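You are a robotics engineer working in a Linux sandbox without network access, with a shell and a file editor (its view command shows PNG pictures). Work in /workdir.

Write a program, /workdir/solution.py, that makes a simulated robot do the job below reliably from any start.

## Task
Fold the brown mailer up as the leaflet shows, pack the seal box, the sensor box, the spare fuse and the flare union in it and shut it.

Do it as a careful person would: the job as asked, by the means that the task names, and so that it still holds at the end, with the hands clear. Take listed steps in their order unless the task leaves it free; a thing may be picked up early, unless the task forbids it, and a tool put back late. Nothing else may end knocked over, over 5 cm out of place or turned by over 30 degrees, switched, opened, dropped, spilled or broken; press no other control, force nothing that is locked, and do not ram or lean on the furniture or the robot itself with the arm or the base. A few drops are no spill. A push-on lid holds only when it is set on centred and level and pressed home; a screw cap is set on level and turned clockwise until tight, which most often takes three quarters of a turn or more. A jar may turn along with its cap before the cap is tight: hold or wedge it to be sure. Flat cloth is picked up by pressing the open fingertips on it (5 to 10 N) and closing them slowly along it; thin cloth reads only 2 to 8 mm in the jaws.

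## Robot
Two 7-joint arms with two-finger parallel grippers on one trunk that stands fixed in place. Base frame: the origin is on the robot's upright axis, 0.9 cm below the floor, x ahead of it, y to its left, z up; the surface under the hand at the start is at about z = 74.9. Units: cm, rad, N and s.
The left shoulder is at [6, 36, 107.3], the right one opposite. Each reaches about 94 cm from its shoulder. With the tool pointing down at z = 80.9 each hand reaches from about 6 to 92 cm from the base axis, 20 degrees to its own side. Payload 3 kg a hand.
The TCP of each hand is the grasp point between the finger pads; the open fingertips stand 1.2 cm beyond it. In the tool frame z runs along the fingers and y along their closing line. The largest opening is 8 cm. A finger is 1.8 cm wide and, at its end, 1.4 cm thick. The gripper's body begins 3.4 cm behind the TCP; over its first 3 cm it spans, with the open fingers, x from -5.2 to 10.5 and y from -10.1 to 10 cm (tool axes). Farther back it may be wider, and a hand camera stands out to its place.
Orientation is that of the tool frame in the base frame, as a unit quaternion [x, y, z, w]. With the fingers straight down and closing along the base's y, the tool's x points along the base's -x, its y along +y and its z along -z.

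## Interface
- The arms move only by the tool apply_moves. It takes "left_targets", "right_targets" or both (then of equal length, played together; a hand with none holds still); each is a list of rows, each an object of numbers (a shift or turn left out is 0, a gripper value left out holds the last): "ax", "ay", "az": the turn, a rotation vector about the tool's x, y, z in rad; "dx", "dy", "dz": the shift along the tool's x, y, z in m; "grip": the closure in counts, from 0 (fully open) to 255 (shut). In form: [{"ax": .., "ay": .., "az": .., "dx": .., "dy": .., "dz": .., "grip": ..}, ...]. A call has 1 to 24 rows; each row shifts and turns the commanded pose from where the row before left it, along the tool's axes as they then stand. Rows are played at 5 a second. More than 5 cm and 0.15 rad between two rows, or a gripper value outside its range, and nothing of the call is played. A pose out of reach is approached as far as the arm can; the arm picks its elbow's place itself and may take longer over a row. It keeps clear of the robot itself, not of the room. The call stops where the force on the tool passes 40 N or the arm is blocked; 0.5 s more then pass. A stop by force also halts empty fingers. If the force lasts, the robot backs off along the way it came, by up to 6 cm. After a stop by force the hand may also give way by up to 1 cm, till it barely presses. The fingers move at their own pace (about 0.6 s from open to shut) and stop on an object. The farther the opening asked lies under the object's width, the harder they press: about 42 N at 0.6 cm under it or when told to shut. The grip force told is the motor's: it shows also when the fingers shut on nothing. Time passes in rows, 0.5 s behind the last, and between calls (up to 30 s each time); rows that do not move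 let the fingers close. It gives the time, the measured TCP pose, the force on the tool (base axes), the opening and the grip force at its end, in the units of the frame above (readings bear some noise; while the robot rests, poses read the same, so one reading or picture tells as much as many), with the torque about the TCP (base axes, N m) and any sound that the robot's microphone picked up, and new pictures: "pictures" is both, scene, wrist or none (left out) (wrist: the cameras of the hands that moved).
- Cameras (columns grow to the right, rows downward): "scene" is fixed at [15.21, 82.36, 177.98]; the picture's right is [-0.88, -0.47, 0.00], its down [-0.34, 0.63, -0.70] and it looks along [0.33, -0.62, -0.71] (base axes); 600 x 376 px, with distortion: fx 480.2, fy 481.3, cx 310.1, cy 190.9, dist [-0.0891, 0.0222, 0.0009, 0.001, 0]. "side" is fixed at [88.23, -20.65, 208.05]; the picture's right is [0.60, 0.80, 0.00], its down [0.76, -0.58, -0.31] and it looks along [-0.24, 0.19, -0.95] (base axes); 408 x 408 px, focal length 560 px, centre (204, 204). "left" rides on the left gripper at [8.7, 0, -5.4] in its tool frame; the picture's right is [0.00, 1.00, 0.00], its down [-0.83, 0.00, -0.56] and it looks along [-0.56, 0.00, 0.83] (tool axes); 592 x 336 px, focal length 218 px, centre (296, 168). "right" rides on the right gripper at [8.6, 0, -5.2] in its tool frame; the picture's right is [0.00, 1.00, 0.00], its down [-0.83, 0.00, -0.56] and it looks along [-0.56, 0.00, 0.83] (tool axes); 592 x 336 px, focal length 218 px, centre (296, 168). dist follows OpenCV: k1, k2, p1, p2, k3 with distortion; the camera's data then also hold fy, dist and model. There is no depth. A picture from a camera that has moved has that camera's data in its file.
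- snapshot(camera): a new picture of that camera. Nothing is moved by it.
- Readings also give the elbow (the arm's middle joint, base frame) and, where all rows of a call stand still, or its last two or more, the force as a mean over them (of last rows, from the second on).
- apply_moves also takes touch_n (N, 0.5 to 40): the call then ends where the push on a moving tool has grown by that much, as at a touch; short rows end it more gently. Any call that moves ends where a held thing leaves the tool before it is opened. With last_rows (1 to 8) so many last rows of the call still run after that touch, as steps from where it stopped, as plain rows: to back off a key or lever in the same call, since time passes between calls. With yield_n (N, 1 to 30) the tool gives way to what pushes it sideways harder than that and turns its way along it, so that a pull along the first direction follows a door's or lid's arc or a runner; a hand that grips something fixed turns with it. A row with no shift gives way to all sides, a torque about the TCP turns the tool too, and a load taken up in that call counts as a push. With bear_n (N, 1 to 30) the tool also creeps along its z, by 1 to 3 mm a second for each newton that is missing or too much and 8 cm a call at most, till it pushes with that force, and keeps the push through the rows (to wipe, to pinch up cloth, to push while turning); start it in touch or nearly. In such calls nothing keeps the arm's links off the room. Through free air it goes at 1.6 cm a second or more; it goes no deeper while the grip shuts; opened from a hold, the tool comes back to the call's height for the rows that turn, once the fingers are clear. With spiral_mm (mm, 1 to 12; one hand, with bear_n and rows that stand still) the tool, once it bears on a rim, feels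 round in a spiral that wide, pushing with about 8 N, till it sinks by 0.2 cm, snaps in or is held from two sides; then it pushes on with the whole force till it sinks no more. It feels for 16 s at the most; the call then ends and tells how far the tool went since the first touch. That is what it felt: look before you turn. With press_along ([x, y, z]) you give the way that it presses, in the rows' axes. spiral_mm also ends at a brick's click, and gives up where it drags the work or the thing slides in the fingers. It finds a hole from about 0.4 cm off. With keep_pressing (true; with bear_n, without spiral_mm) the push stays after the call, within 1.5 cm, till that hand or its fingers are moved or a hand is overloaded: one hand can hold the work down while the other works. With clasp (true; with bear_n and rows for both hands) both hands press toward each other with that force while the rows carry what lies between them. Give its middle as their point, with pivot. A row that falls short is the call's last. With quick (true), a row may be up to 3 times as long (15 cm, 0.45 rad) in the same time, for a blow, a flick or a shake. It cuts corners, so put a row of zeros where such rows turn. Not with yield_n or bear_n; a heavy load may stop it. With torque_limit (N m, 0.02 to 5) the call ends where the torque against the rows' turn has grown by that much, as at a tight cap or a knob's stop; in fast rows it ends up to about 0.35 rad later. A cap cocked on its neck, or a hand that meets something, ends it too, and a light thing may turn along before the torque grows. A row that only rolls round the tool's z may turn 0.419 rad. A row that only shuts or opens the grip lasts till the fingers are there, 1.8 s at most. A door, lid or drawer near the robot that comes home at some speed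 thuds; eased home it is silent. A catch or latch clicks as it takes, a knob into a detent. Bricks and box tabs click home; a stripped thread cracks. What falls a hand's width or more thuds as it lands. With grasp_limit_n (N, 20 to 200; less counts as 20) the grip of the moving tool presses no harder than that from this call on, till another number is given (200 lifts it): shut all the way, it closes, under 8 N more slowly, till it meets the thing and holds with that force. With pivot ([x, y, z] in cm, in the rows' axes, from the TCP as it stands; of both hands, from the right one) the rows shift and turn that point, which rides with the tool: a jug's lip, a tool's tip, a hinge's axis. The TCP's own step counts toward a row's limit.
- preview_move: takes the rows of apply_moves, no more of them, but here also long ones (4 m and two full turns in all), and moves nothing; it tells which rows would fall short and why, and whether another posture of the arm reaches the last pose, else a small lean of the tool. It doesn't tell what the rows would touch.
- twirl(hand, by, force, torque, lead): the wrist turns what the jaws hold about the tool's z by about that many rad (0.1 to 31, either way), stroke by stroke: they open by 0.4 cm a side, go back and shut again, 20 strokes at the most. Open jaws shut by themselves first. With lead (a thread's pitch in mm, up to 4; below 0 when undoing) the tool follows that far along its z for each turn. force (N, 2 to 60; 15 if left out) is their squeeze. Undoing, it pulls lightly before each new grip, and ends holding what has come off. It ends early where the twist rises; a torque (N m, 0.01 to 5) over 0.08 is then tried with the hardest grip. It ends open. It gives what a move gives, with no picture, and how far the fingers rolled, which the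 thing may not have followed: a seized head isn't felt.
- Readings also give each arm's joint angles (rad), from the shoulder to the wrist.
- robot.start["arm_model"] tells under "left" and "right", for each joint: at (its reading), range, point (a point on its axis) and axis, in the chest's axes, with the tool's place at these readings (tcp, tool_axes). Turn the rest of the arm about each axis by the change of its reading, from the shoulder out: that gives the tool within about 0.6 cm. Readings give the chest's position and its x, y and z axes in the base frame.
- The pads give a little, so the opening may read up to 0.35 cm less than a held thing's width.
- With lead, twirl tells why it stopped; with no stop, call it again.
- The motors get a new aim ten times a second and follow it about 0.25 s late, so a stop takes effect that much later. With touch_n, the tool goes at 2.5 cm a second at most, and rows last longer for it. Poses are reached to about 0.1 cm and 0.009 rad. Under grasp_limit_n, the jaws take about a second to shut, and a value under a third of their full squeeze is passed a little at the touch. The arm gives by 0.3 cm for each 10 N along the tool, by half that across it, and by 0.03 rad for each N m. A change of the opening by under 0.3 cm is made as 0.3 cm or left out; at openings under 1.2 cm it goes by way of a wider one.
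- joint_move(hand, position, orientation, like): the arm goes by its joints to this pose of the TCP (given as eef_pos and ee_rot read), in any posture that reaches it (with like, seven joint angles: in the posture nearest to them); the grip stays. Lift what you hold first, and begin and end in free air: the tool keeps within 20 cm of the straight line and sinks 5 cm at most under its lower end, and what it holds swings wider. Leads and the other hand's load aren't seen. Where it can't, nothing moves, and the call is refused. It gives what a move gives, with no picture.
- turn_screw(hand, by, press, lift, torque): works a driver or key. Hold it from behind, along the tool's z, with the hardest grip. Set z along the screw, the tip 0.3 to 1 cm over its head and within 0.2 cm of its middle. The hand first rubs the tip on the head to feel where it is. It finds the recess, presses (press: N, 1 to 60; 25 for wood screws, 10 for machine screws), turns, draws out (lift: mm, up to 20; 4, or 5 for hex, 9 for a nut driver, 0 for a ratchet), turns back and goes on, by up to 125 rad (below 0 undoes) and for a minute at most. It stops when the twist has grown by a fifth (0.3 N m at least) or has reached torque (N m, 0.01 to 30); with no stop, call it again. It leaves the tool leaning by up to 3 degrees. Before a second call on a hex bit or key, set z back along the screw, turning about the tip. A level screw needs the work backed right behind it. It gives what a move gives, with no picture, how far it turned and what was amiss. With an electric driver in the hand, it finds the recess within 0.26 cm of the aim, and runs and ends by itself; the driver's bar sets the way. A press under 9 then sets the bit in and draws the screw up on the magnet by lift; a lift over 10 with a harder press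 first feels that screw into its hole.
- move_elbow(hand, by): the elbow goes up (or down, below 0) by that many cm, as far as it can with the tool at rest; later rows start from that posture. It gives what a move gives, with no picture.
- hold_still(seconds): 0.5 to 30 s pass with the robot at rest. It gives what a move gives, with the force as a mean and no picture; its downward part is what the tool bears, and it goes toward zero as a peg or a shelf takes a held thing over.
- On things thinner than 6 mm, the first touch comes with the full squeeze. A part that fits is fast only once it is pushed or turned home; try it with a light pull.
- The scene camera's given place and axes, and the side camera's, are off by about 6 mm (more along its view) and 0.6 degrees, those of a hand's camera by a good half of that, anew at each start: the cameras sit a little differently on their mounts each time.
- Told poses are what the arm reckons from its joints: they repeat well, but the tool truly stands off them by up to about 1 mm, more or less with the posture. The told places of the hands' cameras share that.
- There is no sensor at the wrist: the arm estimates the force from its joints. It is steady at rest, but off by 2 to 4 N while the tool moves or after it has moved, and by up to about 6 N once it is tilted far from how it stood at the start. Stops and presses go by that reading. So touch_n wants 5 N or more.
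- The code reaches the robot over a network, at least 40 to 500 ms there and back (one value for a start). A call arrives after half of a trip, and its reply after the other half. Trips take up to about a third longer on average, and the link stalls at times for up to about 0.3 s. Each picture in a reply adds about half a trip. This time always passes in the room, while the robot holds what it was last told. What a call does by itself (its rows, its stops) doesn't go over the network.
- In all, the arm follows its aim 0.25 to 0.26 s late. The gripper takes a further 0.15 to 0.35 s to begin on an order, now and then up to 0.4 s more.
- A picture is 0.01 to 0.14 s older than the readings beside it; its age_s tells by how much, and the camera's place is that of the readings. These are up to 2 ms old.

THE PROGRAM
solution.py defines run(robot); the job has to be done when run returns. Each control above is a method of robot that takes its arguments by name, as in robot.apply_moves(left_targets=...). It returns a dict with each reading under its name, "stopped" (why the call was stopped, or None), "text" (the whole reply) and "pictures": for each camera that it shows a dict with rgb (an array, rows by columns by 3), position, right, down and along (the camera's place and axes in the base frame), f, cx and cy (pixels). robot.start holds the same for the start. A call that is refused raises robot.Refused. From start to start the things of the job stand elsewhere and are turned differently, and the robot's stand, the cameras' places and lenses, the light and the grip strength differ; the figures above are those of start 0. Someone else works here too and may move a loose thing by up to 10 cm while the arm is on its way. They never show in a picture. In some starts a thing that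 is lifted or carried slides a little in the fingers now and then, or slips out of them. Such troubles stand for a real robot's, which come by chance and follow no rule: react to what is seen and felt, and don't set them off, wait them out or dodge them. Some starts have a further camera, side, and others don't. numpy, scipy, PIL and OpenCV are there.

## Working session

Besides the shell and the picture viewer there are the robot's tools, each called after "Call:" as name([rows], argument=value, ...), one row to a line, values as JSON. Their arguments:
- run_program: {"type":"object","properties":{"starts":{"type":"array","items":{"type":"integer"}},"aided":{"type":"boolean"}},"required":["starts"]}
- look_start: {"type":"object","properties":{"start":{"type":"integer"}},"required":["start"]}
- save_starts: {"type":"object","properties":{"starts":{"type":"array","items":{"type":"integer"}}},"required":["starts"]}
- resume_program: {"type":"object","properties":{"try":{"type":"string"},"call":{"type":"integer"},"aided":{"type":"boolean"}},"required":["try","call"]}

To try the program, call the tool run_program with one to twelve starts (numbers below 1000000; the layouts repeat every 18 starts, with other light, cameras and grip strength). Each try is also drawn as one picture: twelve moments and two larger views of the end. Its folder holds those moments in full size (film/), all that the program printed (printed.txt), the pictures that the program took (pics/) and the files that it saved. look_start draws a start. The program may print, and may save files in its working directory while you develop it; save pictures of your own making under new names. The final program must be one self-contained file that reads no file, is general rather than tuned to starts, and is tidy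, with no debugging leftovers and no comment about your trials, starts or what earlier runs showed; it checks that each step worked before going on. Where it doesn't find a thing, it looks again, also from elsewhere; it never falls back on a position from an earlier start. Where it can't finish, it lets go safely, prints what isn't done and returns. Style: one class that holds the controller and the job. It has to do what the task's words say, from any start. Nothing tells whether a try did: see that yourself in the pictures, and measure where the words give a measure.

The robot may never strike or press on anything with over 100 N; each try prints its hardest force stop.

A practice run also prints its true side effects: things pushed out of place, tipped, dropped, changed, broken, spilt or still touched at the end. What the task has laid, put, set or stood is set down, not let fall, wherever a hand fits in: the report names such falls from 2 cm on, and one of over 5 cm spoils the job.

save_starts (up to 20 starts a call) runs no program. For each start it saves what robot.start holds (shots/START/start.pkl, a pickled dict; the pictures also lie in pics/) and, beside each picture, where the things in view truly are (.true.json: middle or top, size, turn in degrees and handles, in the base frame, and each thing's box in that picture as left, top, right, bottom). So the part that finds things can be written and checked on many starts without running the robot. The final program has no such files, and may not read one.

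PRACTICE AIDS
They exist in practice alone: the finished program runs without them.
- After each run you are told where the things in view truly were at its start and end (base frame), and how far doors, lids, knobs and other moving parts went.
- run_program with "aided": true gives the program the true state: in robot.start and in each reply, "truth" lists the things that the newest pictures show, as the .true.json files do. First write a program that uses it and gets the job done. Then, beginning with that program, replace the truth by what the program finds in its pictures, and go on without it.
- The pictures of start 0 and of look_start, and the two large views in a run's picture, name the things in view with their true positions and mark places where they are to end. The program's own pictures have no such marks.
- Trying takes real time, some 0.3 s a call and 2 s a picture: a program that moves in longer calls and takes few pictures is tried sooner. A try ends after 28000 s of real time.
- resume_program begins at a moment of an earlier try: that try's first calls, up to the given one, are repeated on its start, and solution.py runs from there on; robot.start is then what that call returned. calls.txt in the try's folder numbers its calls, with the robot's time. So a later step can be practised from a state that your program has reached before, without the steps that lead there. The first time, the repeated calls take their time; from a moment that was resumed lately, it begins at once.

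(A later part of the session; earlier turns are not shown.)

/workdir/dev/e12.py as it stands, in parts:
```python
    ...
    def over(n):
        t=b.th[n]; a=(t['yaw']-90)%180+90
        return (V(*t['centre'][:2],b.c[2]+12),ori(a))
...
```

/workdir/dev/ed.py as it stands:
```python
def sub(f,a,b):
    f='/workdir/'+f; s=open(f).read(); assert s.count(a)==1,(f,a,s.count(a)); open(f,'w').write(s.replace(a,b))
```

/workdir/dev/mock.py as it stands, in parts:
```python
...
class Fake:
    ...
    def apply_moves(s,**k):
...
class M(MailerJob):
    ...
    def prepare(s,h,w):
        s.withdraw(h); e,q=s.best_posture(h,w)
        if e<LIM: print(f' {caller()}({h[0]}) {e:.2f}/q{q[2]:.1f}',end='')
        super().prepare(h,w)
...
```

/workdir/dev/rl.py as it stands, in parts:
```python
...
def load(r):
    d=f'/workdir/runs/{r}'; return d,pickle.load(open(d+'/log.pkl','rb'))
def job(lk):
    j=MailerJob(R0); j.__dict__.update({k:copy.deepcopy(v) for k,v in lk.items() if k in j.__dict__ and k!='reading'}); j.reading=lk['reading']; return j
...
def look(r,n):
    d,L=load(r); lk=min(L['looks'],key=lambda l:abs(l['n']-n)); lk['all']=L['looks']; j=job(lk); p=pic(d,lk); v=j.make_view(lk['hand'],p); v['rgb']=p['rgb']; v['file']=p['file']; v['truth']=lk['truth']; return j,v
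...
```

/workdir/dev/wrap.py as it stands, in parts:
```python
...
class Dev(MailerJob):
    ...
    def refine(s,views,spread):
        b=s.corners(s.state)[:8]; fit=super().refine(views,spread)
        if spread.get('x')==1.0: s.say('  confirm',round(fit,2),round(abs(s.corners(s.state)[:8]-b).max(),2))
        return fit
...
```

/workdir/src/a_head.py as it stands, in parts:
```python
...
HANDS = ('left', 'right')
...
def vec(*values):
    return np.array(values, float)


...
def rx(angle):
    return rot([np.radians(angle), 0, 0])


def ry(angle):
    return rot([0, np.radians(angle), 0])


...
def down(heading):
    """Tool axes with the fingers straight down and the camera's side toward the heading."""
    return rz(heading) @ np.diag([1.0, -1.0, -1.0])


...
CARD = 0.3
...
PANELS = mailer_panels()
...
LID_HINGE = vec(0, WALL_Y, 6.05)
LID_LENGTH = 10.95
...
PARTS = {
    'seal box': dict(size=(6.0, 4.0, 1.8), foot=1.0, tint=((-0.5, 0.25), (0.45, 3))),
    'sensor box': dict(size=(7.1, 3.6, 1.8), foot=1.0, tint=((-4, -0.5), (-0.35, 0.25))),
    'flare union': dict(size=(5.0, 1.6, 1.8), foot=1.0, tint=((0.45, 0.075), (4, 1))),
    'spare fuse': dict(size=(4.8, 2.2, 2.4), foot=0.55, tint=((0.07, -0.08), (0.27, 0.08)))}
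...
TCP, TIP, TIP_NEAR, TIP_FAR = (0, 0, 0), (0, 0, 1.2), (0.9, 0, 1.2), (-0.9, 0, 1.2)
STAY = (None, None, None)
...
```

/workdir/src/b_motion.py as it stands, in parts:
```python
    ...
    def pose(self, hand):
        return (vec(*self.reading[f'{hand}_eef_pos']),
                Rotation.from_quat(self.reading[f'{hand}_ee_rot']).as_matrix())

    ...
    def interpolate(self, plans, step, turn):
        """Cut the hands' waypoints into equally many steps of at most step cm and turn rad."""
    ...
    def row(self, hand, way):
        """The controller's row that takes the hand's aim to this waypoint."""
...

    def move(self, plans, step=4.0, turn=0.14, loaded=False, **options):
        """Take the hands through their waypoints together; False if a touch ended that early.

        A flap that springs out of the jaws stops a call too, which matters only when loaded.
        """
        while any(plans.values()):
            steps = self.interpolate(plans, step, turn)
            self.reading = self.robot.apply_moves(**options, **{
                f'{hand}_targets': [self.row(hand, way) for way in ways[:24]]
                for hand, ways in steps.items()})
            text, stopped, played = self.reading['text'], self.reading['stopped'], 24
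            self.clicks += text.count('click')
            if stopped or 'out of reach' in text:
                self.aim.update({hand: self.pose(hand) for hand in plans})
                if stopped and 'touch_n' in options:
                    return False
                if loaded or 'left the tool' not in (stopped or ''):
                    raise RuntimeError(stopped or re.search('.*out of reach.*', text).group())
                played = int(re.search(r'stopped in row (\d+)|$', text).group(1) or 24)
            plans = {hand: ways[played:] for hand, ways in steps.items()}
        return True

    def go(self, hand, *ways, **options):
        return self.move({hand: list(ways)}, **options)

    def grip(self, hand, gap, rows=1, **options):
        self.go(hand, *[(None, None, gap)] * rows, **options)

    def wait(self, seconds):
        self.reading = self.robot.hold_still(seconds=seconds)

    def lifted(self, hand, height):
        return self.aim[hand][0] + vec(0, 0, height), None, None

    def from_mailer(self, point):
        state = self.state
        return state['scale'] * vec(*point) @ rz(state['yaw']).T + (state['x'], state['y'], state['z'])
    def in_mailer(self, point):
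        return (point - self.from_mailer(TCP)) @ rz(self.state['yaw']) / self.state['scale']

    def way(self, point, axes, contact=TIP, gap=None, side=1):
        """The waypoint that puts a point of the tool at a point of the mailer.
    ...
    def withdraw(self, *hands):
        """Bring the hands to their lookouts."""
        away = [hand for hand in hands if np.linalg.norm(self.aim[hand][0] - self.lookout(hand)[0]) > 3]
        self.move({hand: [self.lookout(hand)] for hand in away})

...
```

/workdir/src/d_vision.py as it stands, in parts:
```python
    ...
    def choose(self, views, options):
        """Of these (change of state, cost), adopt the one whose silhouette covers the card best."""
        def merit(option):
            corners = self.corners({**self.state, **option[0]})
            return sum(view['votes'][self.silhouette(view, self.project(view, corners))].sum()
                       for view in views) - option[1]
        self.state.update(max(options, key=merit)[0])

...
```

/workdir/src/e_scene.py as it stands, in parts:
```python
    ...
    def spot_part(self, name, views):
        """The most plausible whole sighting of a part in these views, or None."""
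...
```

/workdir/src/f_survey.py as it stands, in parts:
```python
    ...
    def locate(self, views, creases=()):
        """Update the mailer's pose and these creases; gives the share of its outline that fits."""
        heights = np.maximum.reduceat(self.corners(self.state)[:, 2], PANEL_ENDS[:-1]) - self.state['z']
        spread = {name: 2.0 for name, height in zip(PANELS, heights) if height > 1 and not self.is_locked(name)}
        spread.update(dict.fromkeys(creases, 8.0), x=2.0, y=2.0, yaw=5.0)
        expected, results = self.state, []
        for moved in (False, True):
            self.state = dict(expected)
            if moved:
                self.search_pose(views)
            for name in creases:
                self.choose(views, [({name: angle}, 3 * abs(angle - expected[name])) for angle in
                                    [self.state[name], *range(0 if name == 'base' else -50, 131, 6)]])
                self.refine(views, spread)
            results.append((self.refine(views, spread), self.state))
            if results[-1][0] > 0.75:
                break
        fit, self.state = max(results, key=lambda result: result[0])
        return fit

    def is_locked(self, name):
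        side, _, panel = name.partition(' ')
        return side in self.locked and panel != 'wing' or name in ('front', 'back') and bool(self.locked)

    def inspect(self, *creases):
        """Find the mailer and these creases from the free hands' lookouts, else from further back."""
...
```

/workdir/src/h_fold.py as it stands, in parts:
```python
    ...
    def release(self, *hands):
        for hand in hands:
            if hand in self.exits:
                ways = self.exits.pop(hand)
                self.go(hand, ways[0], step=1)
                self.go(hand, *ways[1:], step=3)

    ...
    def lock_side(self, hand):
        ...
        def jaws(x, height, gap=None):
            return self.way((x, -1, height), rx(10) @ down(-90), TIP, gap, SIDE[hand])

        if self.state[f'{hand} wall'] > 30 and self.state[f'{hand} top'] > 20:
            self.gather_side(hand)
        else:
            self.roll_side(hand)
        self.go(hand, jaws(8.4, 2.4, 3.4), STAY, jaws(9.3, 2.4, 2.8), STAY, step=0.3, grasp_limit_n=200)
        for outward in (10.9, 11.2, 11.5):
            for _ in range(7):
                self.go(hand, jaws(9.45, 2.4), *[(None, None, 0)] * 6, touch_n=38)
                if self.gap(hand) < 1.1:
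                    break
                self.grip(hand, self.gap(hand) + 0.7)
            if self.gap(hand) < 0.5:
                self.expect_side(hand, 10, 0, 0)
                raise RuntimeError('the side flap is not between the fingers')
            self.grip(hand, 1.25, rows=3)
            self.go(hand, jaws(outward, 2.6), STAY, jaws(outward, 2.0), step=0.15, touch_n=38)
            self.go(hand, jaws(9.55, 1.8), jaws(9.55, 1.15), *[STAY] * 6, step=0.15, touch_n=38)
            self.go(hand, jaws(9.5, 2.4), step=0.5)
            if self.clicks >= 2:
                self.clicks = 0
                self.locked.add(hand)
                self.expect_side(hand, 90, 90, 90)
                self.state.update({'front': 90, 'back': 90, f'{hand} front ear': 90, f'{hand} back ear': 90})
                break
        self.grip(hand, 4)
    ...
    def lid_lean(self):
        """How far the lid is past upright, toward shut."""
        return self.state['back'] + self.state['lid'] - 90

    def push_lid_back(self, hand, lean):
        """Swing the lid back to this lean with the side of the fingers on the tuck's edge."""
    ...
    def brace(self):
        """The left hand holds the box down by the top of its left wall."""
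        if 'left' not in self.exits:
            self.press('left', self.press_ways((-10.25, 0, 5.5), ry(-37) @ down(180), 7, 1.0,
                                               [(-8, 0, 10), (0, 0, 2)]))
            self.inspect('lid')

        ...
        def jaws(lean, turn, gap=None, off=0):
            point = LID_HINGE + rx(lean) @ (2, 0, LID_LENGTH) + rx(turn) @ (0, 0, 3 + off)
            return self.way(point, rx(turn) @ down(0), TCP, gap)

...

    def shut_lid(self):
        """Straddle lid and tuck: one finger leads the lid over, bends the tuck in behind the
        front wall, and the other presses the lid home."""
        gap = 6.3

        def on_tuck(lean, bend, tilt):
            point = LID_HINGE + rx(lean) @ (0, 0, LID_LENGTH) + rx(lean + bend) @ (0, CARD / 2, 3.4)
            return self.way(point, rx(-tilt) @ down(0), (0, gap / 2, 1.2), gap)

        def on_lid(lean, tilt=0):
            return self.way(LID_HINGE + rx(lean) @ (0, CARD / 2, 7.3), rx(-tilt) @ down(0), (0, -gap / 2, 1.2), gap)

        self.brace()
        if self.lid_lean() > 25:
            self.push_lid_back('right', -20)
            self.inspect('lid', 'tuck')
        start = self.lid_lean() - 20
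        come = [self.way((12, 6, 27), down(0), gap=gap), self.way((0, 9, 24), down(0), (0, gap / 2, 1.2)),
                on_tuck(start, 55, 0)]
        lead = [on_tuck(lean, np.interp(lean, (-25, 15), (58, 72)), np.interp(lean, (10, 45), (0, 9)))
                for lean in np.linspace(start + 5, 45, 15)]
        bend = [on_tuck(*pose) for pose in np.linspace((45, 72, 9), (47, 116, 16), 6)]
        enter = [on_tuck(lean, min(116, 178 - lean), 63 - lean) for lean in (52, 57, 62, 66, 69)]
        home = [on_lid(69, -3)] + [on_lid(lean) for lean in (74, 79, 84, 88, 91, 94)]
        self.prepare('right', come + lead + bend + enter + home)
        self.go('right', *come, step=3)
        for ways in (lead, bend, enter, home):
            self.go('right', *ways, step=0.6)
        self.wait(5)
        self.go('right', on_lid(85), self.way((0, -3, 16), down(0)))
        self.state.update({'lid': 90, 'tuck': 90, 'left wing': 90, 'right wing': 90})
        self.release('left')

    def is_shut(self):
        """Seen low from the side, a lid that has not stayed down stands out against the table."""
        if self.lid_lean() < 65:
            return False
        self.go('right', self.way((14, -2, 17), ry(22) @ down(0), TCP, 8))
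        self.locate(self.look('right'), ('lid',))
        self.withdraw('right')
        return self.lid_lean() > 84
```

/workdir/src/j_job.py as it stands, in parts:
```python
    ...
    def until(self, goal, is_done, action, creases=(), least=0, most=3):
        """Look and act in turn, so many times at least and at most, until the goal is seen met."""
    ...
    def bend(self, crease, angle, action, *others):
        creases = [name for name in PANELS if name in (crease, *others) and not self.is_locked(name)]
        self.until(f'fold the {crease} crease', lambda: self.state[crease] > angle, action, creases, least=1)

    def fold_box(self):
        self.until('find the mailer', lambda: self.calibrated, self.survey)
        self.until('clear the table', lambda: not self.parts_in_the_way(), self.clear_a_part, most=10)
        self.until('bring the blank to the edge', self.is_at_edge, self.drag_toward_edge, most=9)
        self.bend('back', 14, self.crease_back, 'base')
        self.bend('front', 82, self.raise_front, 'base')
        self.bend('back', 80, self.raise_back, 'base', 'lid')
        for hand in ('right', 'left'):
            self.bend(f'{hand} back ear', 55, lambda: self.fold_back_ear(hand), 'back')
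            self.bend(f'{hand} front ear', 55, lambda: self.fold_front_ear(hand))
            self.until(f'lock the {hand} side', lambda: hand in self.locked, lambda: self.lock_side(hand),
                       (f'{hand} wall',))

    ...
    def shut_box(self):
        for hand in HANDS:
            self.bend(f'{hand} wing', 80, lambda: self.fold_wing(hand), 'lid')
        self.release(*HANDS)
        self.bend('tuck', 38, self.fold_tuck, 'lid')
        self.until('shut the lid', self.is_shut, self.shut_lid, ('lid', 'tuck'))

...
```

```bash
cd /workdir && cat src/g_parts.py; cat build.py; cat dev/wrap.py; cat dev/sum.py; cat dev/rl.py
```

```text
    # ---------------------------------------------------------------- handling the parts

    def bench(self):
        """Where the mailer stands, square to the robot, once its front and back walls are up."""
        ends = self.table_outline[..., 1]
        return vec(max(55, self.table_origin[0] + 8.5), (ends.min() + ends.max()) / 12, self.state['z'])

    def edge_place(self, inward):
        """A point so far in from the table's front edge, ahead and not too near the left shoulder."""
        along = 10 * np.tan(np.radians(self.table_yaw + 90)) + max(0, 39 - self.table_origin[0])
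        return self.from_table(along, inward)

    def edge_pose(self):
        """The place and yaw at which the blank's front wall overhangs the table."""
        return self.edge_place(4.7), self.table_yaw + EDGE_SKEW

    def work_zones(self):
        """Convex outlines of what the mailer and the hands have yet to sweep close over the table."""
        zones = [self.bench() + cuboid((-8, 18), (-27, 27), (0,)),
                 self.bench() + cuboid((1, 3), (-37, 37), (0,))]
        if self.state['back'] < 60:
            circle = self.edge_place(TURNING_PLACE) + [rz(angle) @ (25.5, 0, 0) for angle in range(0, 360, 20)]
            edge = self.edge_place(7) + cuboid((-23, 23), (-7, 7), (0,)) @ rz(self.table_yaw).T
            zones.append(np.vstack([circle, edge, self.corners(self.state)]))
        return [cv2.convexHull(zone[:, :2].astype(np.float32)) for zone in zones]

    @staticmethod
    def distance_from(zones, point):
        return -max(cv2.pointPolygonTest(zone, (point[0], point[1]), True) for zone in zones)

    def parts_in_the_way(self):
        zones = self.work_zones()
        return [name for name in PARTS
                if name not in self.parts or self.distance_from(zones, self.parts[name]['at']) < 4.5]

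    def parking_place(self, name, hand):
        """A free place on the hand's side of the table, outside the work zones."""
        zones, handy = self.work_zones(), vec(55, -38 * SIDE[hand], self.state['z'])
        others = [part['at'] for other, part in self.parts.items() if other != name]

        def crowding(place):
            return max(0, 6 - self.table_margin(place), 6.5 - self.distance_from(zones, place),
                       *(10.5 - np.linalg.norm(place - other) for other in others))

        best = min((self.from_table(along * SIDE[hand], inward)
                    for along in range(20, 70) for inward in range(6, 36, 2)),
                   key=lambda place: 20 * crowding(place) + np.linalg.norm(place - handy)
                   + 0.3 * np.linalg.norm(place - self.parts[name]['at']))
        if crowding(best) > 1.5:
            raise RuntimeError(f'there is no free place for the {name}')
        return best

    @staticmethod
    def grasp_way(place, heading, pitch, height, gap=None):
        """Fingertips at a height over a place, the tool leaning by pitch toward its heading."""
        axes = rz(heading) @ ry(pitch) @ down(0)
        return place + vec(0, 0, height) - axes @ TIP, axes, gap

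    def plan_grasp(self, name):
        """The hand, heading and pitch with which a part is reached, the plainest first."""
        part, plans = self.parts[name], []
        near = 'left' if part['at'][1] > 0 else 'right'
        facing = 180 + wrap(part['yaw'], 180)
        for skew, pitch, hand, flip in itertools.product(
                (0, 22, -22), (GRASP_PITCH, 22, -15, -35), (near, OTHER[near]), (0, 180)):
            if part['at'][1] * SIDE[hand] > 8:
                continue
            heading = facing + flip + skew
            ease, _ = self.best_posture(hand, self.approach_ways(part['at'], heading, pitch))
            plans.append((ease, hand, heading, pitch))
            if ease > 0.35:
                break
        if max(plans)[0] < 0:
            raise RuntimeError(f'the {name} is out of reach')
        return max(plans)[1:]

    def approach_ways(self, place, heading, pitch):
        position, axes, _ = self.grasp_way(place, heading, pitch, 0.5)
        return [(position - 11 * axes[:, 2], axes, 8), (position, axes, None)]

    def room_for_fingers(self, name, heading):
        """The place along a part and the opening that keep the fingers off the other parts."""
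        part, options = self.parts[name], []
        for shift, spare in itertools.product((0, 1.3, -1.3), (2.6, 1.2)):
            place = part['at'] + rz(part['yaw']) @ (shift, 0, 0)
            gap = min(part['width'] + spare + 0.05 * abs(wrap(heading - part['yaw'], 180)), 8)
            fingers = place + cuboid((-1.2, 1.2), (-gap / 2 - 1.5, gap / 2 + 1.5), (0,)) @ rz(heading).T
            room = [(abs((fingers - other['at']) @ rz(other['yaw']))[:, :2]
                     - (max(other['length'], 6.2) / 2, other['width'] / 2)).max(axis=1).min()
                    for other in self.parts.values() if other is not part]
            options.append((min([0.5, *room]), place, gap))
        return max(options, key=lambda option: option[0])[1:]

    def pick(self, name, hand, heading, pitch, onward):
        """Take a close look at a part, grip it across its width and lift it off the table."""
        before = self.parts.pop(name)
        approach = self.approach_ways(before['at'], heading, pitch)
        self.prepare(hand, approach + onward)
        self.go(hand, approach[0])
        self.note_parts(self.look(hand))
        part = self.parts.get(name)
        if (part is None or np.linalg.norm(part['at'] - before['at']) > 3
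                or abs(wrap(part['yaw'] - before['yaw'], 180)) > 25):
            self.go(hand, self.lifted(hand, 12))
            raise RuntimeError(f'the {name} is not where it was')
        heading += wrap(part['yaw'] - before['yaw'], 180)
        place, gap = self.room_for_fingers(name, heading)
        height = self.grip_height(name, pitch)
        self.go(hand, self.grasp_way(place, heading, pitch, 3.4, gap), step=2.5)
        if not self.go(hand, self.grasp_way(place, heading, pitch, height), step=0.5, touch_n=12):
            raise RuntimeError(f'the fingers met something beside the {name}')
        self.grip(hand, 0, rows=3, grasp_limit_n=20)
        self.go(hand, self.lifted(hand, 3.2), step=1, loaded=True)
        self.check_held(name, hand)

    @staticmethod
    def grip_height(name, pitch):
        return PACKING[name][1] if pitch == GRASP_PITCH else 0.8

    def check_held(self, name, hand):
        if not 1.0 < self.gap(hand) < PARTS[name]['size'][1] + 1.8:
            raise RuntimeError(f'the {name} is not in the fingers')

    def park(self, name):
        """Move a part out of the way, to lie so that it is easily taken again."""
        hand, heading, pitch = self.plan_grasp(name)
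        place = self.parking_place(name, hand)
        facing = 180 if pitch > 0 else heading
        height = self.grip_height(name, pitch)
        over, laid = (self.grasp_way(place, facing, pitch, height + up) for up in (3.2, 0.05))
        self.pick(name, hand, heading, pitch, [over, laid])
        del self.parts[name]
        self.go(hand, over, step=3, loaded=True)
        self.check_held(name, hand)
        self.go(hand, laid, step=0.6, loaded=True)
        self.grip(hand, self.gap(hand) + 1.5)
        self.go(hand, over, self.approach_ways(place, facing, pitch)[0], step=2.5)
        self.note_parts(self.look(hand))

    def clear_a_part(self):
        name = self.parts_in_the_way()[0]
        for unseen in PARTS:
            if unseen not in self.parts:
                self.search_part(unseen)
        self.withdraw(*HANDS)
        if name in self.parts_in_the_way():
            self.park(name)

    def free_span(self):
        """The range of the mailer's x between what is packed at its left and at its right."""
        low, high = -7.2, 7.2
        for name, (left, right) in self.packed.items():
            if PACKING[name][0] > 0:
                high = min(high, left - 0.25)
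            else:
                low = max(low, right + 0.25)
        return low, high

    def packing_ways(self, name, hand, width):
        """Waypoints beside the box, over a part's place in it and down there.

        Toward an end of the box the hand rolls inward, so that its body dips between the walls.
        The last part is held high, since the fingers have to stay over its neighbours.
        """
        end, height = PACKING[name]
        low, high = self.free_span()
        middle = {-1: low + width / 2, 0: (low + high) / 2, 1: high - width / 2}[end]
        roll = ry(-15 * end)
        lower_edge = vec(middle - end * width / 2, 0.4, CARD + 0.05 if end else 2.45 - height)
        tips = lower_edge + roll @ (end * width / 2, 0, height)
        level = rx(GRASP_PITCH) @ down(-90)
        return [self.way((17 * SIDE[hand], -1, height + 3.2), level), self.way((15 * SIDE[hand], -1, 8.6), level),
                self.way((*tips[:2], 8.6), roll @ level), self.way(tips, roll @ level)]

    def make_room(self, name):
        """Slide the box aside if a part lies too near it for the width of a hand."""
        place, part = self.bench(), self.parts[name]['at']
        hand = 'left' if self.in_mailer(part)[0] > 0 else 'right'
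        place[1] += np.clip(part[1] - 26 * SIDE[hand] - place[1], -13, 13)
        if abs(self.in_mailer(part)[0]) < 23 and abs(self.in_mailer(place)[0]) > 2:
            self.withdraw(*HANDS)
            self.hold_front(hand, 1.3, place, -90)
            self.release(hand)
            self.inspect()

    def pack(self, name):
        """Lay a part in the box, its length from front to back."""
        if name not in self.parts:
            self.look_into_box('right')
        if name in self.packed:
            return
        if name not in self.parts:
            self.search_part(name)
        self.make_room(name)
        self.withdraw(*HANDS)
        hand, heading, pitch = self.plan_grasp(name)
        if pitch != GRASP_PITCH or abs(wrap(heading - self.parts[name]['yaw'], 180)) > 1:
            self.park(name)
            return
        self.pick(name, hand, heading, pitch, self.packing_ways(name, hand, self.parts[name]['width']))
        del self.parts[name]
        *carry, laid = self.packing_ways(name, hand, self.gap(hand) + 0.2)
        self.go(hand, *carry, step=3, loaded=True)
        self.check_held(name, hand)
        self.go(hand, (laid[0] + vec(0, 0, 2), None, None), step=1.5, loaded=True)
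        self.go(hand, laid, step=0.5, touch_n=12)
        self.grip(hand, self.gap(hand) + 0.8, rows=3)
        self.go(hand, (self.aim[hand][0] - 2.5 * laid[1][:, 2], None, None), step=1)
        self.go(hand, self.lifted(hand, 7))
        self.look_into_box(hand)

    def look_into_box(self, hand):
        """Note which parts lie on the floor of the box, and how far each reaches left and right."""
        self.go(hand, self.way((0, -0.5, 15), down(-90), gap=8))
        views, self.packed = self.look(hand), {}
        for name in PARTS:
            part = self.spot_part(name, views)
            if part and self.is_in_box(part['at']):
                size = vec(part['length'], max(part['width'], 2.2), 0) / 2
                xs = self.in_mailer(part['at'] + cuboid(*zip(-size, size)) @ rz(part['yaw']).T)[:, 0]
                self.packed[name] = xs.min(), xs.max()
                self.parts.pop(name, None)

    def is_in_box(self, point):
        return (abs(self.in_mailer(point))[:2] < (9, 5.5)).all()
"""build.py [final | last=N] [resume=RUN:STEP] [look=1]"""
import sys,glob,pickle,base64
a=dict(x.split('=') for x in sys.argv[1:] if '=' in x)
src=''.join(open(f).read() for f in sorted(glob.glob('/workdir/src/*.py')))
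if 'final' not in sys.argv:
    res=None
    if 'resume' in a:
        r,k=a['resume'].split(':'); n,t,d=pickle.load(open(glob.glob(f'/workdir/runs/{r}*/log.pkl')[0] if '_' not in r else f'/workdir/runs/{r}/log.pkl','rb'))['marks'][int(k)]
        res=base64.b64encode(pickle.dumps((int(k),n,d))); print('resume at call',n,'time',t)
    src+=open('/workdir/dev/wrap.py').read()+f"LAST={a.get('last',99)}\nDEBUG_LOOK={a.get('look',0)}\nRESUME={res!r}\n"
compile(src,'solution.py','exec'); open('/workdir/solution.py','w').write(src); print(len(src.splitlines()),'lines')


# ======== development wrapper (not part of the final program)
import pickle, time, copy, traceback, base64
np.set_printoptions(precision=2, suppress=True, linewidth=200)
TN={'front':'front wall','back':'back wall','lid':'lid','tuck':'tuck flap'}
for _h in HANDS: TN.update({f'{_h} {a}':f'{_h} {b}' for a,b in (('front ear','front ear'),('back ear','back ear'),('wing','lid wing'),('wall','outer wall'),('top','wall top'),('liner','inner wall'))})
KEEP=('aim','state','tints','calibrated','table_origin','table_yaw','table_outline','parts','packed','locked','exits')
class Spy:
    def __init__(s,robot):
        s.r=robot; s.start=robot.start; s.Refused=robot.Refused; s.n=0; s.truth={}; s.calls=[]; s.t=0; s.fresh=set(); s.note(robot.start)
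    def note(s,rep):
        s.t=rep.get('time',s.t)
        for t in rep.get('truth') or []: s.truth[t['name']]=t; s.fresh.add(t['name'])
    def __getattr__(s,name):
        def call(**kw):
            s.n+=1
            if name!='snapshot': s.fresh=set()
            rep=getattr(s.r,name)(**kw); s.note(rep)
            s.calls.append((s.n,name,{k:v for k,v in rep.items() if k not in ('pictures','truth','text','arm_model')},[l for l in rep['text'].splitlines() if l.startswith(('heard','stopped in')) or 'out of reach' in l],copy.deepcopy(s.job.aim),list(s.job.stack),{k:copy.deepcopy(getattr(s.job,k)) for k in ('state','exits','locked')}))
            return rep
        return call
class Dev(MailerJob):
    def __init__(s,robot):
        s.lines=[]; s.stack=[]; s.looks=[]; s.marks={}; s.steps=0; s.skip=0
        super().__init__(Spy(robot)); s.robot.job=s
    def say(s,*a): s.lines.append(f'{s.robot.n} t{s.robot.t:.0f} '+' '.join(str(x) for x in a))
    def make_view(s,hand,p):
        s.looks.append(dict(n=s.robot.n,hand=hand,pos=list(p['position']),reading={k:v for k,v in s.reading.items() if k.startswith(HANDS)},truth={k:s.robot.truth[k] for k in s.robot.fresh},stack=list(s.stack),**{k:copy.deepcopy(getattr(s,k)) for k in KEEP}))
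        return super().make_view(hand,p)
    def locate(s,views,creases=()):
        fit=super().locate(views,creases); s.report(f'fit {fit:.2f}'); return fit
    def refine(s,views,spread):
        b=s.corners(s.state)[:8]; fit=super().refine(views,spread)
        if spread.get('x')==1.0: s.say('  confirm',round(fit,2),round(abs(s.corners(s.state)[:8]-b).max(),2))
        return fit
    def report(s,tag):
        T=s.robot.truth; st=s.state; m=T.get('brown mailer'); ab=lambda n:''.join(w[0] for w in TN.get(n,'B').split())
        e=f"err {st['x']-m['centre'][0]:.2f} {st['y']-m['centre'][1]:.2f} {st['z']+.15-m['centre'][2]:.2f} {wrap(st['yaw']-m['yaw']):.1f} tilt {m['tilt']}" if m else ''
        tr=lambda n:T['brown mailer '+TN[n]]['now'] if 'brown mailer '+TN.get(n,'') in s.robot.fresh else None
        s.say(tag,f"({st['x']:.1f},{st['y']:.1f},{st['yaw']:.1f})",e,*[f"{ab(n)}={st[n]:.0f}"+('' if tr(n) is None else f"/{tr(n):.0f}") for n in PANELS if (abs(st[n])>2.5 or abs(tr(n) or 0)>2.5) and not (s.is_locked(n) and abs((tr(n) or 90)-90)<4)])
    def survey(s):
        super().survey(); s.report(f"survey scale {s.state['scale']:.4f} edge {s.table_origin[0]:.1f} {s.table_yaw:.1f}")
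    def until(s,goal,*a,**k):
        s.steps+=1
        if s.steps<s.skip: return
        if s.steps>LAST: raise SystemExit
        s.marks[s.steps]=(s.robot.n,s.robot.t,{k:copy.deepcopy(getattr(s,k)) for k in KEEP}); s.say('== step',s.steps,goal)
        return super().until(goal,*a,**k)
    def release(s,*h):
        if s.steps>=s.skip: super().release(*h)
    def back_off(s):
        s.say('!!',traceback.format_exc().strip().splitlines()[-1][:200],[f'{f.name}:{f.lineno}' for f in traceback.extract_tb(__import__('sys').exc_info()[2]) if f.name not in ('inner','go','move','until')])
        if DEBUG_LOOK: s.look(*HANDS); s.report('at failure')
        super().back_off()
def _trace(name):
    f=getattr(Dev,name)
    def inner(s,*a,**k):
        s.stack.append(name); n0=len(s.robot.calls)
        try: return f(s,*a,**k)
        finally:
            s.stack.pop(); C=[c for c in s.robot.calls[n0:] if 'left_wrist_force' in c[2]]
            s.say(' ',name,*[x if isinstance(x,str) else round(float(x)) for x in a if isinstance(x,(str,int,float))],'Fmax',*[round(max([np.linalg.norm(c[2][h+'_wrist_force']) for c in C],default=0)) for h in HANDS],*[l[:110] for c in C for l in c[3] if c[5][-1]==name],
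                  *({'pick':[s.gap(h) for h in HANDS],'look_into_box':[(n[:4],np.round(v,1).tolist(),*([s.in_mailer(vec(*s.robot.truth[n]['centre'])).round(1).tolist(),s.robot.truth[n]['yaw'],s.robot.truth[n]['tilt']] if n in s.robot.truth else [])) for n,v in s.packed.items()]}.get(name,[])))
    setattr(Dev,name,inner)
for _n in 'feel_table search_part pick park pack look_into_box drag_toward_edge hold_front crease_back raise_front raise_back fold_back_ear fold_front_ear right_back_wall roll_side gather_side make_room lock_side open_lid fold_wing fold_tuck shut_lid'.split(): _trace(_n)
def run(robot):
    j=Dev(robot); t0=time.time(); c0=time.process_time()
    if RESUME:
        j.skip,n,d=pickle.loads(base64.b64decode(RESUME)); j.__dict__.update(d); j.robot.n=n
    try: j.run()
    except SystemExit: pass
    except Exception: print(traceback.format_exc())
    finally:
        j.say('real',round(time.time()-t0),'cpu',round(time.process_time()-c0))
        open('log.txt','w').write('\n'.join(j.lines)+'\n'); pickle.dump(dict(calls=j.robot.calls,looks=j.looks,marks=j.marks),open('log.pkl','wb'))
"""condensed view of run logs: sum.py RUN [starts]"""
import sys,glob,re
for d in sorted(glob.glob(f'/workdir/runs/{sys.argv[1]}*')):
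    if sys.argv[2:] and d.split('start')[1] not in sys.argv[2:]: continue
    try: L=open(d+'/log.txt').read().splitlines()
    except OSError: continue
    print('#####',d[14:],L[-1]); cf=[]; F=[]; res=[]; last=None; step=''
    for l in L:
        w=l.split()
        if w[2]=='confirm': cf.append((float(w[3]),float(w[4]),w[0]))
        elif w[2]=='==':
            if last and 'fold the' in step:
                n=step.split('fold the ')[1].replace(' crease',''); k={'front':'fw','back':'bw','tuck':'tf','left wing':'llw','right wing':'rlw'}.get(n) or ''.join(x[0] for x in n.split())
                res+=re.findall(rf' ({k}=\S+)',last)
            step=l
        elif w[2]=='fit':
            last=l; e=[abs(float(x)) for x in w[6:10]] if 'err' in w else [0]*4
            bad=[m[0] for m in re.finditer(r'\w+=(-?\d+)/(-?\d+)',l) if abs(int(m[1])-int(m[2]))>6]
            if float(w[3])<.75 or (max(e[:2])>.3 and 'B=' not in l) or e[3]>1.3 or bad: print(' '.join(w[:12]),*bad)
        elif w[2]=='!!': print(l[:220].replace('RuntimeError: ','').replace('(the readings are from after the stop); the commanded pose is now the measured one','').replace(', approached as far as the arm can',''))
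        elif 'Fmax' in w:
            i=w.index('Fmax'); f=max(int(w[i+1]),int(w[i+2]))
            if f>(8 if w[2] in('pick','pack','park') else 27) and w[2]!='roll_side': F.append(f'{w[2]}:{f}')
    print('  ',*res,'| end',*(last or '').split()[12:],'| F',*F,'| confirm',min(cf,default=0),max(cf,key=lambda c:c[1],default=0))
"""replay helpers for a run folder"""
import glob,pickle,sys,json,copy
exec(''.join(open(f).read() for f in sorted(glob.glob('/workdir/src/*.py'))))
np.set_printoptions(precision=2,suppress=True,linewidth=220)
class R0:
    start=pickle.load(open('/workdir/shots/0/start.pkl','rb'))
def load(r):
    d=f'/workdir/runs/{r}'; return d,pickle.load(open(d+'/log.pkl','rb'))
def job(lk):
    j=MailerJob(R0); j.__dict__.update({k:copy.deepcopy(v) for k,v in lk.items() if k in j.__dict__ and k!='reading'}); j.reading=lk['reading']; return j
def pic(d,lk):
    fs=sorted(glob.glob(f"{d}/pics/*_{lk['hand']}.json")); i=[l['n'] for l in lk['all'] if l['hand']==lk['hand']].index(lk['n'])
    c=[f for f in fs if np.allclose(json.load(open(f))['position'],lk['pos'],atol=.011)]
    f=min(c,key=lambda f:abs(fs.index(f)-i-.6)); p=json.load(open(f)); p['rgb']=cv2.imread(f[:-4]+'png')[...,::-1]; p['file']=f[:-4]+'png'; return p
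def look(r,n):
    d,L=load(r); lk=min(L['looks'],key=lambda l:abs(l['n']-n)); lk['all']=L['looks']; j=job(lk); p=pic(d,lk); v=j.make_view(lk['hand'],p); v['rgb']=p['rgb']; v['file']=p['file']; v['truth']=lk['truth']; return j,v
def calls(r,a,b,hands=HANDS):
    d,L=load(r)
    for n,name,rep,notes,aim,stack,*more in L['calls']:
        if a<=n<=b and 'left_eef_pos' in rep:
            j=job(max((l for l in L['looks'] if l['n']<=n),key=lambda l:l['n'],default=L['looks'][0]))
            if more: j.state=more[0]['state']
            print(n,name[:5],stack[-1:],*[f"| {j.in_mailer(vec(*rep[h+'_eef_pos']))} d{((vec(*rep[h+'_eef_pos'])-aim[h][0])@rz(j.state['yaw']))} F{(vec(*rep[h+'_wrist_force'])@rz(j.state['yaw'])).round()} g{rep[h+'_finger_gap']}" for h in hands],*[x[:60] for x in notes])
def overlay(j,v):
    im=np.ascontiguousarray(v['rgb'][...,::-1]); px=j.project(v,j.corners(j.state))
    for q in np.split(px,PANEL_ENDS[1:-1]): cv2.polylines(im,[cv2.convexHull(q.round().astype(np.int32))],True,(0,255,0),1)
    return im
TN={'front':'front wall','back':'back wall','lid':'lid','tuck':'tuck flap'}
for _h in HANDS: TN.update({f'{_h} {a}':f'{_h} {b}' for a,b in (('front ear','front ear'),('back ear','back ear'),('wing','lid wing'),('wall','outer wall'),('top','wall top'),('liner','inner wall'))})
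def set_truth(j,T):
    m=T['brown mailer']; j.state.update(x=m['centre'][0],y=m['centre'][1],yaw=m['yaw']); miss=[]
    for n,t in TN.items():
        if 'brown mailer '+t in T: j.state[n]=T['brown mailer '+t]['now']
        else: miss.append(n)
    return miss
```

```bash
cd /workdir && cp -r src v/src_bak_$(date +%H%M) && cat > v/e1.py <<'EOF'
import sys; sys.path.insert(0,'dev')
from ed import sub
s=open('src/b_motion.py').read()
a=s.index("    def move(self"); b=s.index("    def go(self")
s=s[:a]+'''    def move(self, plans, step=4.0, turn=0.14, loaded=False, **options):
        """Take the hands through their waypoints together; False if a touch ended that early.

        The move goes on when a flap springs out of jaws that aren't meant to be loaded, and a
        slow one also after a single jolt, as when card snaps over.
        """
        may_jolt = step <= 2
        while any(plans.values()):
            steps = self.interpolate(plans, step, turn)
            self.reading = self.robot.apply_moves(**options, **{
                f'{hand}_targets': [self.row(hand, way) for way in ways[:24]]
                for hand, ways in steps.items()})
            text, stopped, played = self.reading['text'], self.reading['stopped'], 24
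            self.clicks += text.count('click')
            if stopped:
                self.recover_aims(plans)
                if 'touch_n' in options:
                    return False
                if 'force' in stopped and may_jolt:
                    may_jolt = False
                elif loaded or 'left the tool' not in stopped:
                    raise RuntimeError(stopped)
                played = int(re.search(r'stopped in row (\\d+)|$', text).group(1) or 24)
            elif 'out of reach' in text:
                self.aim.update({hand: self.pose(hand) for hand in plans})
                raise RuntimeError(re.search('.*out of reach.*', text).group())
            plans = {hand: ways[played:] for hand, ways in steps.items()}
        return True

    def recover_aims(self, moving):
        """A stop sets both aims to where the hands are, so a holding hand has to press anew."""
        holds = {hand: [(*self.aim[hand], None)] for hand in self.exits if hand not in moving}
        self.aim = {hand: self.pose(hand) for hand in HANDS}
        self.move(holds, step=0.3)

'''+s[b:]
open('src/b_motion.py','w').write(s)
sub('src/h_fold.py',"*[(None, None, 0)] * 6, touch_n=38)","*[(None, None, 0)] * 6, step=1)")
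sub('src/h_fold.py',"jaws(outward, 2.0), step=0.15, touch_n=38)","jaws(outward, 2.0), step=0.15)")
sub('src/h_fold.py',"*[STAY] * 6, step=0.15, touch_n=38)","*[STAY] * 6, step=0.15)")
sub('src/f_survey.py','''        heights = np.maximum''','''        creases = [name for name in PANELS if name in creases and not self.is_locked(name)]
        heights = np.maximum''')
sub('src/f_survey.py','''                self.choose(views, [({name: angle}, 3 * abs(angle - expected[name])) for angle in
                                    [self.state[name], *range(0 if name == 'base' else -50, 131, 6)]])
''','''                angles = range(0 if name == 'base' else -50, 92 if name == 'lid' else 131, 6)
                self.choose(views, [({name: angle}, 3 * abs(angle - expected[name]))
                                    for angle in (self.state[name], *angles)])
''')
sub('src/j_job.py','''        creases = [name for name in PANELS if name in (crease, *others) and not self.is_locked(name)]
        self.until(f'fold the {crease} crease', lambda: self.state[crease] > angle, action, creases, least=1)
''','''        self.until(f'fold the {crease} crease', lambda: self.state[crease] > angle, action, (crease, *others), least=1)
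''')
sub('src/j_job.py',"(f'{hand} wall',))","('back', f'{hand} wall'))")
sub('src/j_job.py',"self.shut_lid, ('lid', 'tuck'))","self.shut_lid, ('lid',), least=1)")
EOF
python v/e1.py; cat dev/ed.py; grep -h -o "stopped in row[^;]*" runs/03[6-9]*/log.txt runs/04*/log.txt 2>/dev/null | sed 's/[0-9.]\+/N/g' | sort | uniq -c | sort -rn | head; ls runs | tail -20; grep -n -B6 -A8 "not where" runs/039_start109/log.txt | cut -c1-220
```

```text
def sub(f,a,b):
    f='/workdir/'+f; s=open(f).read(); assert s.count(a)==1,(f,a,s.count(a)); open(f,'w').write(s.replace(a,b))
      6 stopped in row N (right hand): the held thing left the tool
      5 stopped in row N (left hand): the force on the tool passed its limit at N N (the readings are from after the stop)
      5 stopped in row N (left hand): the force on the tool passed its limit at N N (the readings are from after the 
      5 stopped in row N (left hand): the force on the tool changed by as much as was asked
      3 stopped in row N (right hand): the force on the tool passed its limit at N N (the readings are from after the stop)
      2 stopped in row N (right hand): the force on the tool passed its limit at N N (the readings are from after th
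      2 stopped in row N (left hand): the held thing left the tool
      1 stopped in row N (right hand): the force on the tool passed its limit at N N (the readings are from after the
037_start2
037_start5
038_start13
038_start16
038_start2
038_start8
039_start109
039_start112
039_start114
039_start115
039_start117
039_start118
039_start119
039_start120
039_start122
039_start123
039_start125
039_start16
040_start16
041_start16
107-363 t797 fit 0.97 (54.8,0.3,-90.5) err -0.09 0.03 0.02 -0.5 tilt 0 l=-22 tf=-7/-2 rwt=90/86
108-363 t797 == step 17 pack the spare fuse
109-365 t797 fit 0.97 (54.8,0.3,-90.5) err -0.09 0.02 0.02 -0.5 tilt 0 l=-22 tf=-7/-2 rwt=90/86
110-365 t797   make_room spare fuse Fmax 0 0
111-369 t808   pick spare fuse right 92 8 Fmax 2 1 7.94 7.98
112-369 t808   pack spare fuse Fmax 2 1
113:369 t808 !! RuntimeError: the spare fuse is not where it was ['<lambda>:1430', 'pack:915', 'pick:820']
114-371 t808 at failure (54.8,0.3,-90.5) err -0.09 0.02 0.02 -0.5 tilt 0 l=-22/-20 tf=-7/-2 rwt=90/86
115-377 t815 fit 0.97 (54.8,0.4,-90.5) err -0.13 0.05 0.02 -0.5 tilt 0 l=-22 tf=-8/-2 rwt=90/86
116-377 t815   make_room spare fuse Fmax 0 0
117-384 t830   pick spare fuse right 181 8 Fmax 2 2 7.94 2.05
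118-392 t842   look_into_box right Fmax 2 1 ('seal', [-7.4, -3.2], [-5.0, 0.5, 1.2], 0.0, 0) ('sens', [0.7, 4.7], [2.7, 0.6, 1.1], 179.0, 0) ('flar', [5.0, 7.4], [6.2, 0.4, 1.1], 0.0, 0) ('spar', [-2.3, -0.0], [-1.1, 0.1
119-392 t842   pack spare fuse Fmax 2 2
120-395 t845 fit 0.97 (54.8,0.3,-90.5) err -0.10 0.04 0.02 -0.5 tilt 0 l=-22 tf=-8/-2 rwt=90/86
121-395 t845 == step 18 fold the left wing crease
```

```bash
cd /workdir && cat > v/c1.py <<'EOF'
import sys; sys.path.insert(0,'dev')
from rl import *
d,L=load('039_start109')
for l in L['looks']:
    if l['n']>300 and l['n']<392:
        t=l['truth'].get('spare fuse'); p=l['parts'].get('spare fuse')
        print(l['n'],l['hand'],t and (t['centre'],t['yaw']), p and (p['at'].round(1),round(p['yaw']),round(p['length'],1),round(p['width'],1),round(p['doubt'],2)))
EOF
python v/c1.py
```

```text
304 left ([62.6, -41.8, 74.7], -1.0) (array([ 62.8, -41.8,  73.6]), 180, np.float64(3.8), np.float64(2.0), np.float64(1.4))
305 right ([62.6, -41.8, 74.7], -1.0) (array([ 62.8, -41.8,  73.6]), 180, np.float64(3.8), np.float64(2.0), np.float64(1.4))
308 right ([62.6, -41.8, 74.7], -1.0) (array([ 62.8, -41.8,  73.6]), 180, np.float64(3.8), np.float64(2.0), np.float64(1.4))
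320 right ([62.6, -41.8, 74.7], -1.0) (array([ 63.8, -41.8,  73.6]), 92, np.float64(2.6), np.float64(0.9), np.float64(3.42))
322 left ([62.6, -41.8, 74.7], -1.0) (array([ 63.8, -41.8,  73.6]), 92, np.float64(2.6), np.float64(0.9), np.float64(3.42))
323 right ([62.6, -41.8, 74.7], -1.0) (array([ 63.8, -41.8,  73.6]), 92, np.float64(2.6), np.float64(0.9), np.float64(3.42))
324 left ([62.6, -41.8, 74.7], -1.0) (array([ 63.8, -41.8,  73.6]), 92, np.float64(2.6), np.float64(0.9), np.float64(3.42))
325 right ([62.6, -41.8, 74.7], -1.0) (array([ 63.8, -41.8,  73.6]), 92, np.float64(2.6), np.float64(0.9), np.float64(3.42))
328 left ([62.6, -41.8, 74.7], -1.0) (array([ 63.8, -41.8,  73.6]), 92, np.float64(2.6), np.float64(0.9), np.float64(3.42))
340 left ([62.6, -41.8, 74.7], -1.0) (array([ 63.8, -41.8,  73.6]), 92, np.float64(2.6), np.float64(0.9), np.float64(3.42))
342 left ([62.6, -41.8, 74.7], -1.0) (array([ 63.8, -41.8,  73.6]), 92, np.float64(2.6), np.float64(0.9), np.float64(3.42))
343 right ([62.6, -41.8, 74.7], -1.0) (array([ 63.8, -41.8,  73.6]), 92, np.float64(2.6), np.float64(0.9), np.float64(3.42))
344 left ([62.6, -41.8, 74.7], -1.0) (array([ 63.8, -41.8,  73.6]), 92, np.float64(2.6), np.float64(0.9), np.float64(3.42))
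345 right ([62.6, -41.8, 74.7], -1.0) (array([ 63.8, -41.8,  73.6]), 92, np.float64(2.6), np.float64(0.9), np.float64(3.42))
348 left ([62.6, -41.8, 74.7], -1.0) (array([ 63.8, -41.8,  73.6]), 92, np.float64(2.6), np.float64(0.9), np.float64(3.42))
360 left ([62.6, -41.8, 74.7], -1.0) (array([ 63.8, -41.8,  73.6]), 92, np.float64(2.6), np.float64(0.9), np.float64(3.42))
362 left ([62.6, -41.8, 74.7], -1.0) (array([ 63.8, -41.8,  73.6]), 92, np.float64(2.6), np.float64(0.9), np.float64(3.42))
363 right ([62.6, -41.8, 74.7], -1.0) (array([ 63.8, -41.8,  73.6]), 92, np.float64(2.6), np.float64(0.9), np.float64(3.42))
364 left ([62.6, -41.8, 74.7], -1.0) (array([ 63.8, -41.8,  73.6]), 92, np.float64(2.6), np.float64(0.9), np.float64(3.42))
365 right ([62.6, -41.8, 74.7], -1.0) (array([ 63.8, -41.8,  73.6]), 92, np.float64(2.6), np.float64(0.9), np.float64(3.42))
368 right ([62.6, -41.8, 74.7], -1.0) None
370 left ([62.6, -41.8, 74.7], -1.0) (array([ 62.6, -41.8,  73.6]), 181, np.float64(5.8), np.float64(2.0), np.float64(1.31))
371 right ([62.6, -41.8, 74.7], -1.0) (array([ 62.6, -41.8,  73.6]), 181, np.float64(5.8), np.float64(2.0), np.float64(1.31))
376 left ([62.6, -41.8, 74.7], -1.0) (array([ 62.6, -41.8,  73.6]), 181, np.float64(5.8), np.float64(2.0), np.float64(1.31))
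377 right ([62.6, -41.8, 74.7], -1.0) (array([ 62.6, -41.8,  73.6]), 181, np.float64(5.8), np.float64(2.0), np.float64(1.31))
380 right ([62.6, -41.8, 74.7], -1.0) None
```

```bash
cd /workdir && cat > v/e2.py <<'EOF'
import sys; sys.path.insert(0,'dev')
from ed import sub
sub('src/f_survey.py','''        for name in PARTS:
            sighting = name not in self.packed and self.spot_part(name, views)
            if sighting:
                self.parts[name] = sighting
''','''        """Keep each part's newest sighting, unless that is a much poorer one of the same place."""
        for name in PARTS:
            new, old = name not in self.packed and self.spot_part(name, views), self.parts.get(name)
            if new and (not old or new['doubt'] < old['doubt'] + 1 or np.linalg.norm(new['at'] - old['at']) > 2):
                self.parts[name] = new
''')
s=open('src/h_fold.py').read()
a=s.index("    def shut_lid(self")
s=s[:a]+'''    def shut_lid(self):
        """Straddle lid and tuck: one finger leads the lid over, bends the tuck in behind the
        front wall, and the other presses the lid home."""
        gap = 6.3

        def on_tuck(lean, bend, tilt):
            point = LID_HINGE + rx(lean) @ (0, 0, LID_LENGTH) + rx(lean + bend) @ (0, CARD / 2, 3.4)
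            return self.way(point, rx(-tilt) @ down(0), (0, gap / 2, 1.2), gap)

        def on_lid(lean, tilt=0):
            return self.way(LID_HINGE + rx(lean) @ (0, CARD / 2, 7.3), rx(-tilt) @ down(0), (0, -gap / 2, 1.2), gap)

        tucked = self.lid_lean() > 62 and self.state['tuck'] > 80
        self.brace()
        over = self.way((0, -3, 16), down(0), gap=gap)
        home = [on_lid(69, -3)] + [on_lid(lean) for lean in (74, 79, 84, 88, 91, 94)]
        if tucked:
            self.prepare('right', [over] + home)
            self.go('right', over, step=3)
        else:
            if self.lid_lean() > 25:
                self.push_lid_back('right', -20)
                self.inspect('lid', 'tuck')
            start = self.lid_lean() - 20
            come = [self.way((12, 6, 27), down(0), gap=gap), self.way((0, 9, 24), down(0), (0, gap / 2, 1.2)),
                    on_tuck(start, 55, 0)]
            lead = [on_tuck(lean, np.interp(lean, (-25, 15), (58, 72)), np.interp(lean, (10, 45), (0, 9)))
                    for lean in np.linspace(start + 5, 45, 15)]
            bend = [on_tuck(*pose) for pose in np.linspace((45, 72, 9), (47, 116, 16), 6)]
            enter = [on_tuck(lean, min(116, 178 - lean), 63 - lean) for lean in (52, 57, 62, 66, 69)]
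            self.prepare('right', come + lead + bend + enter + home)
            self.go('right', *come, step=3)
            for ways in (lead, bend, enter):
                self.go('right', *ways, step=0.6)
        self.state.update({'lid': 80, 'tuck': 98, 'left wing': 90, 'right wing': 90})
        self.go('right', *home, step=0.6)
        self.wait(5)
        self.go('right', on_lid(85), over)
        self.state.update(lid=90, tuck=90)
        self.release('left')

    def is_shut(self):
        """Seen low from the side, a lid that has not stayed down stands out against the table."""
        self.go('right', self.way((14, -2, 17), ry(22) @ down(0), TCP, 8))
        views = self.look('right')
        self.withdraw('right')
        self.choose(views, [(dict(lid=lid, tuck=tuck), 3 * abs(tuck - self.state['tuck']))
                            for lid in range(91, -31, -4) for tuck in (55, min(178 - lid, 112))])
        return self.refine(views, dict(lid=3.0, tuck=8.0, x=0.3, y=0.3, yaw=1.0)) > 0.4 and self.lid_lean() > 82
'''
open('src/h_fold.py','w').write(s)
EOF
python v/e2.py; cat > v/c2.py <<'EOF'
import sys; sys.path.insert(0,'dev')
from rl import *
import os
for d in sorted(glob.glob('runs/03[6-9]*')):
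    r=os.path.basename(d)
    try: _,L=load(r)
    except Exception: continue
    for lk in L['looks']:
        j=job(lk)
        if lk['hand']=='right' and len(lk['locked'])==2 and abs(j.in_mailer(vec(*lk['reading']['right_eef_pos']))-(14,-2,17)).max()<1.5:
            j,v=look(r,lk['n']); views=[v]; self=j
            for l0,t0 in ((90,90),(80,98),(-20,53)):
                j.state.update(lk['state']); j.state.update({'lid':l0,'tuck':t0,'left wing':90,'right wing':90})
                self.choose(views, [(dict(lid=lid, tuck=tuck), 3 * abs(tuck - self.state['tuck']))
                            for lid in range(91, -31, -4) for tuck in (55, min(178 - lid, 112))])
                c=(j.state['lid'],j.state['tuck'])
                f=self.refine(views, dict(lid=3.0, tuck=8.0, x=0.3, y=0.3, yaw=1.0))
                print(r,lk['n'],c,round(f,2),round(j.state['lid']),round(j.state['tuck']),'true',[v['truth'].get('brown mailer '+k,{}).get('now') for k in ('lid','tuck flap')])
EOF
python v/c2.py
```

```text
039_start109 479 (71, 107) 0.94 71 107 true [71.0, 102.4]
039_start109 479 (71, 107) 0.94 71 107 true [71.0, 102.4]
039_start109 479 (71, 107) 0.94 71 107 true [71.0, 102.4]
039_start120 455 (87, 91) 0.95 86 90 true [91.4, 88.2]
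039_start120 455 (87, 91) 0.95 86 90 true [91.4, 88.2]
039_start120 455 (91, 87) 0.96 91 87 true [91.4, 88.2]
039_start125 425 (87, 91) 0.95 86 90 true [91.5, 88.0]
039_start125 425 (87, 91) 0.95 86 90 true [91.5, 88.0]
039_start125 425 (91, 87) 0.96 91 87 true [91.5, 88.0]
```

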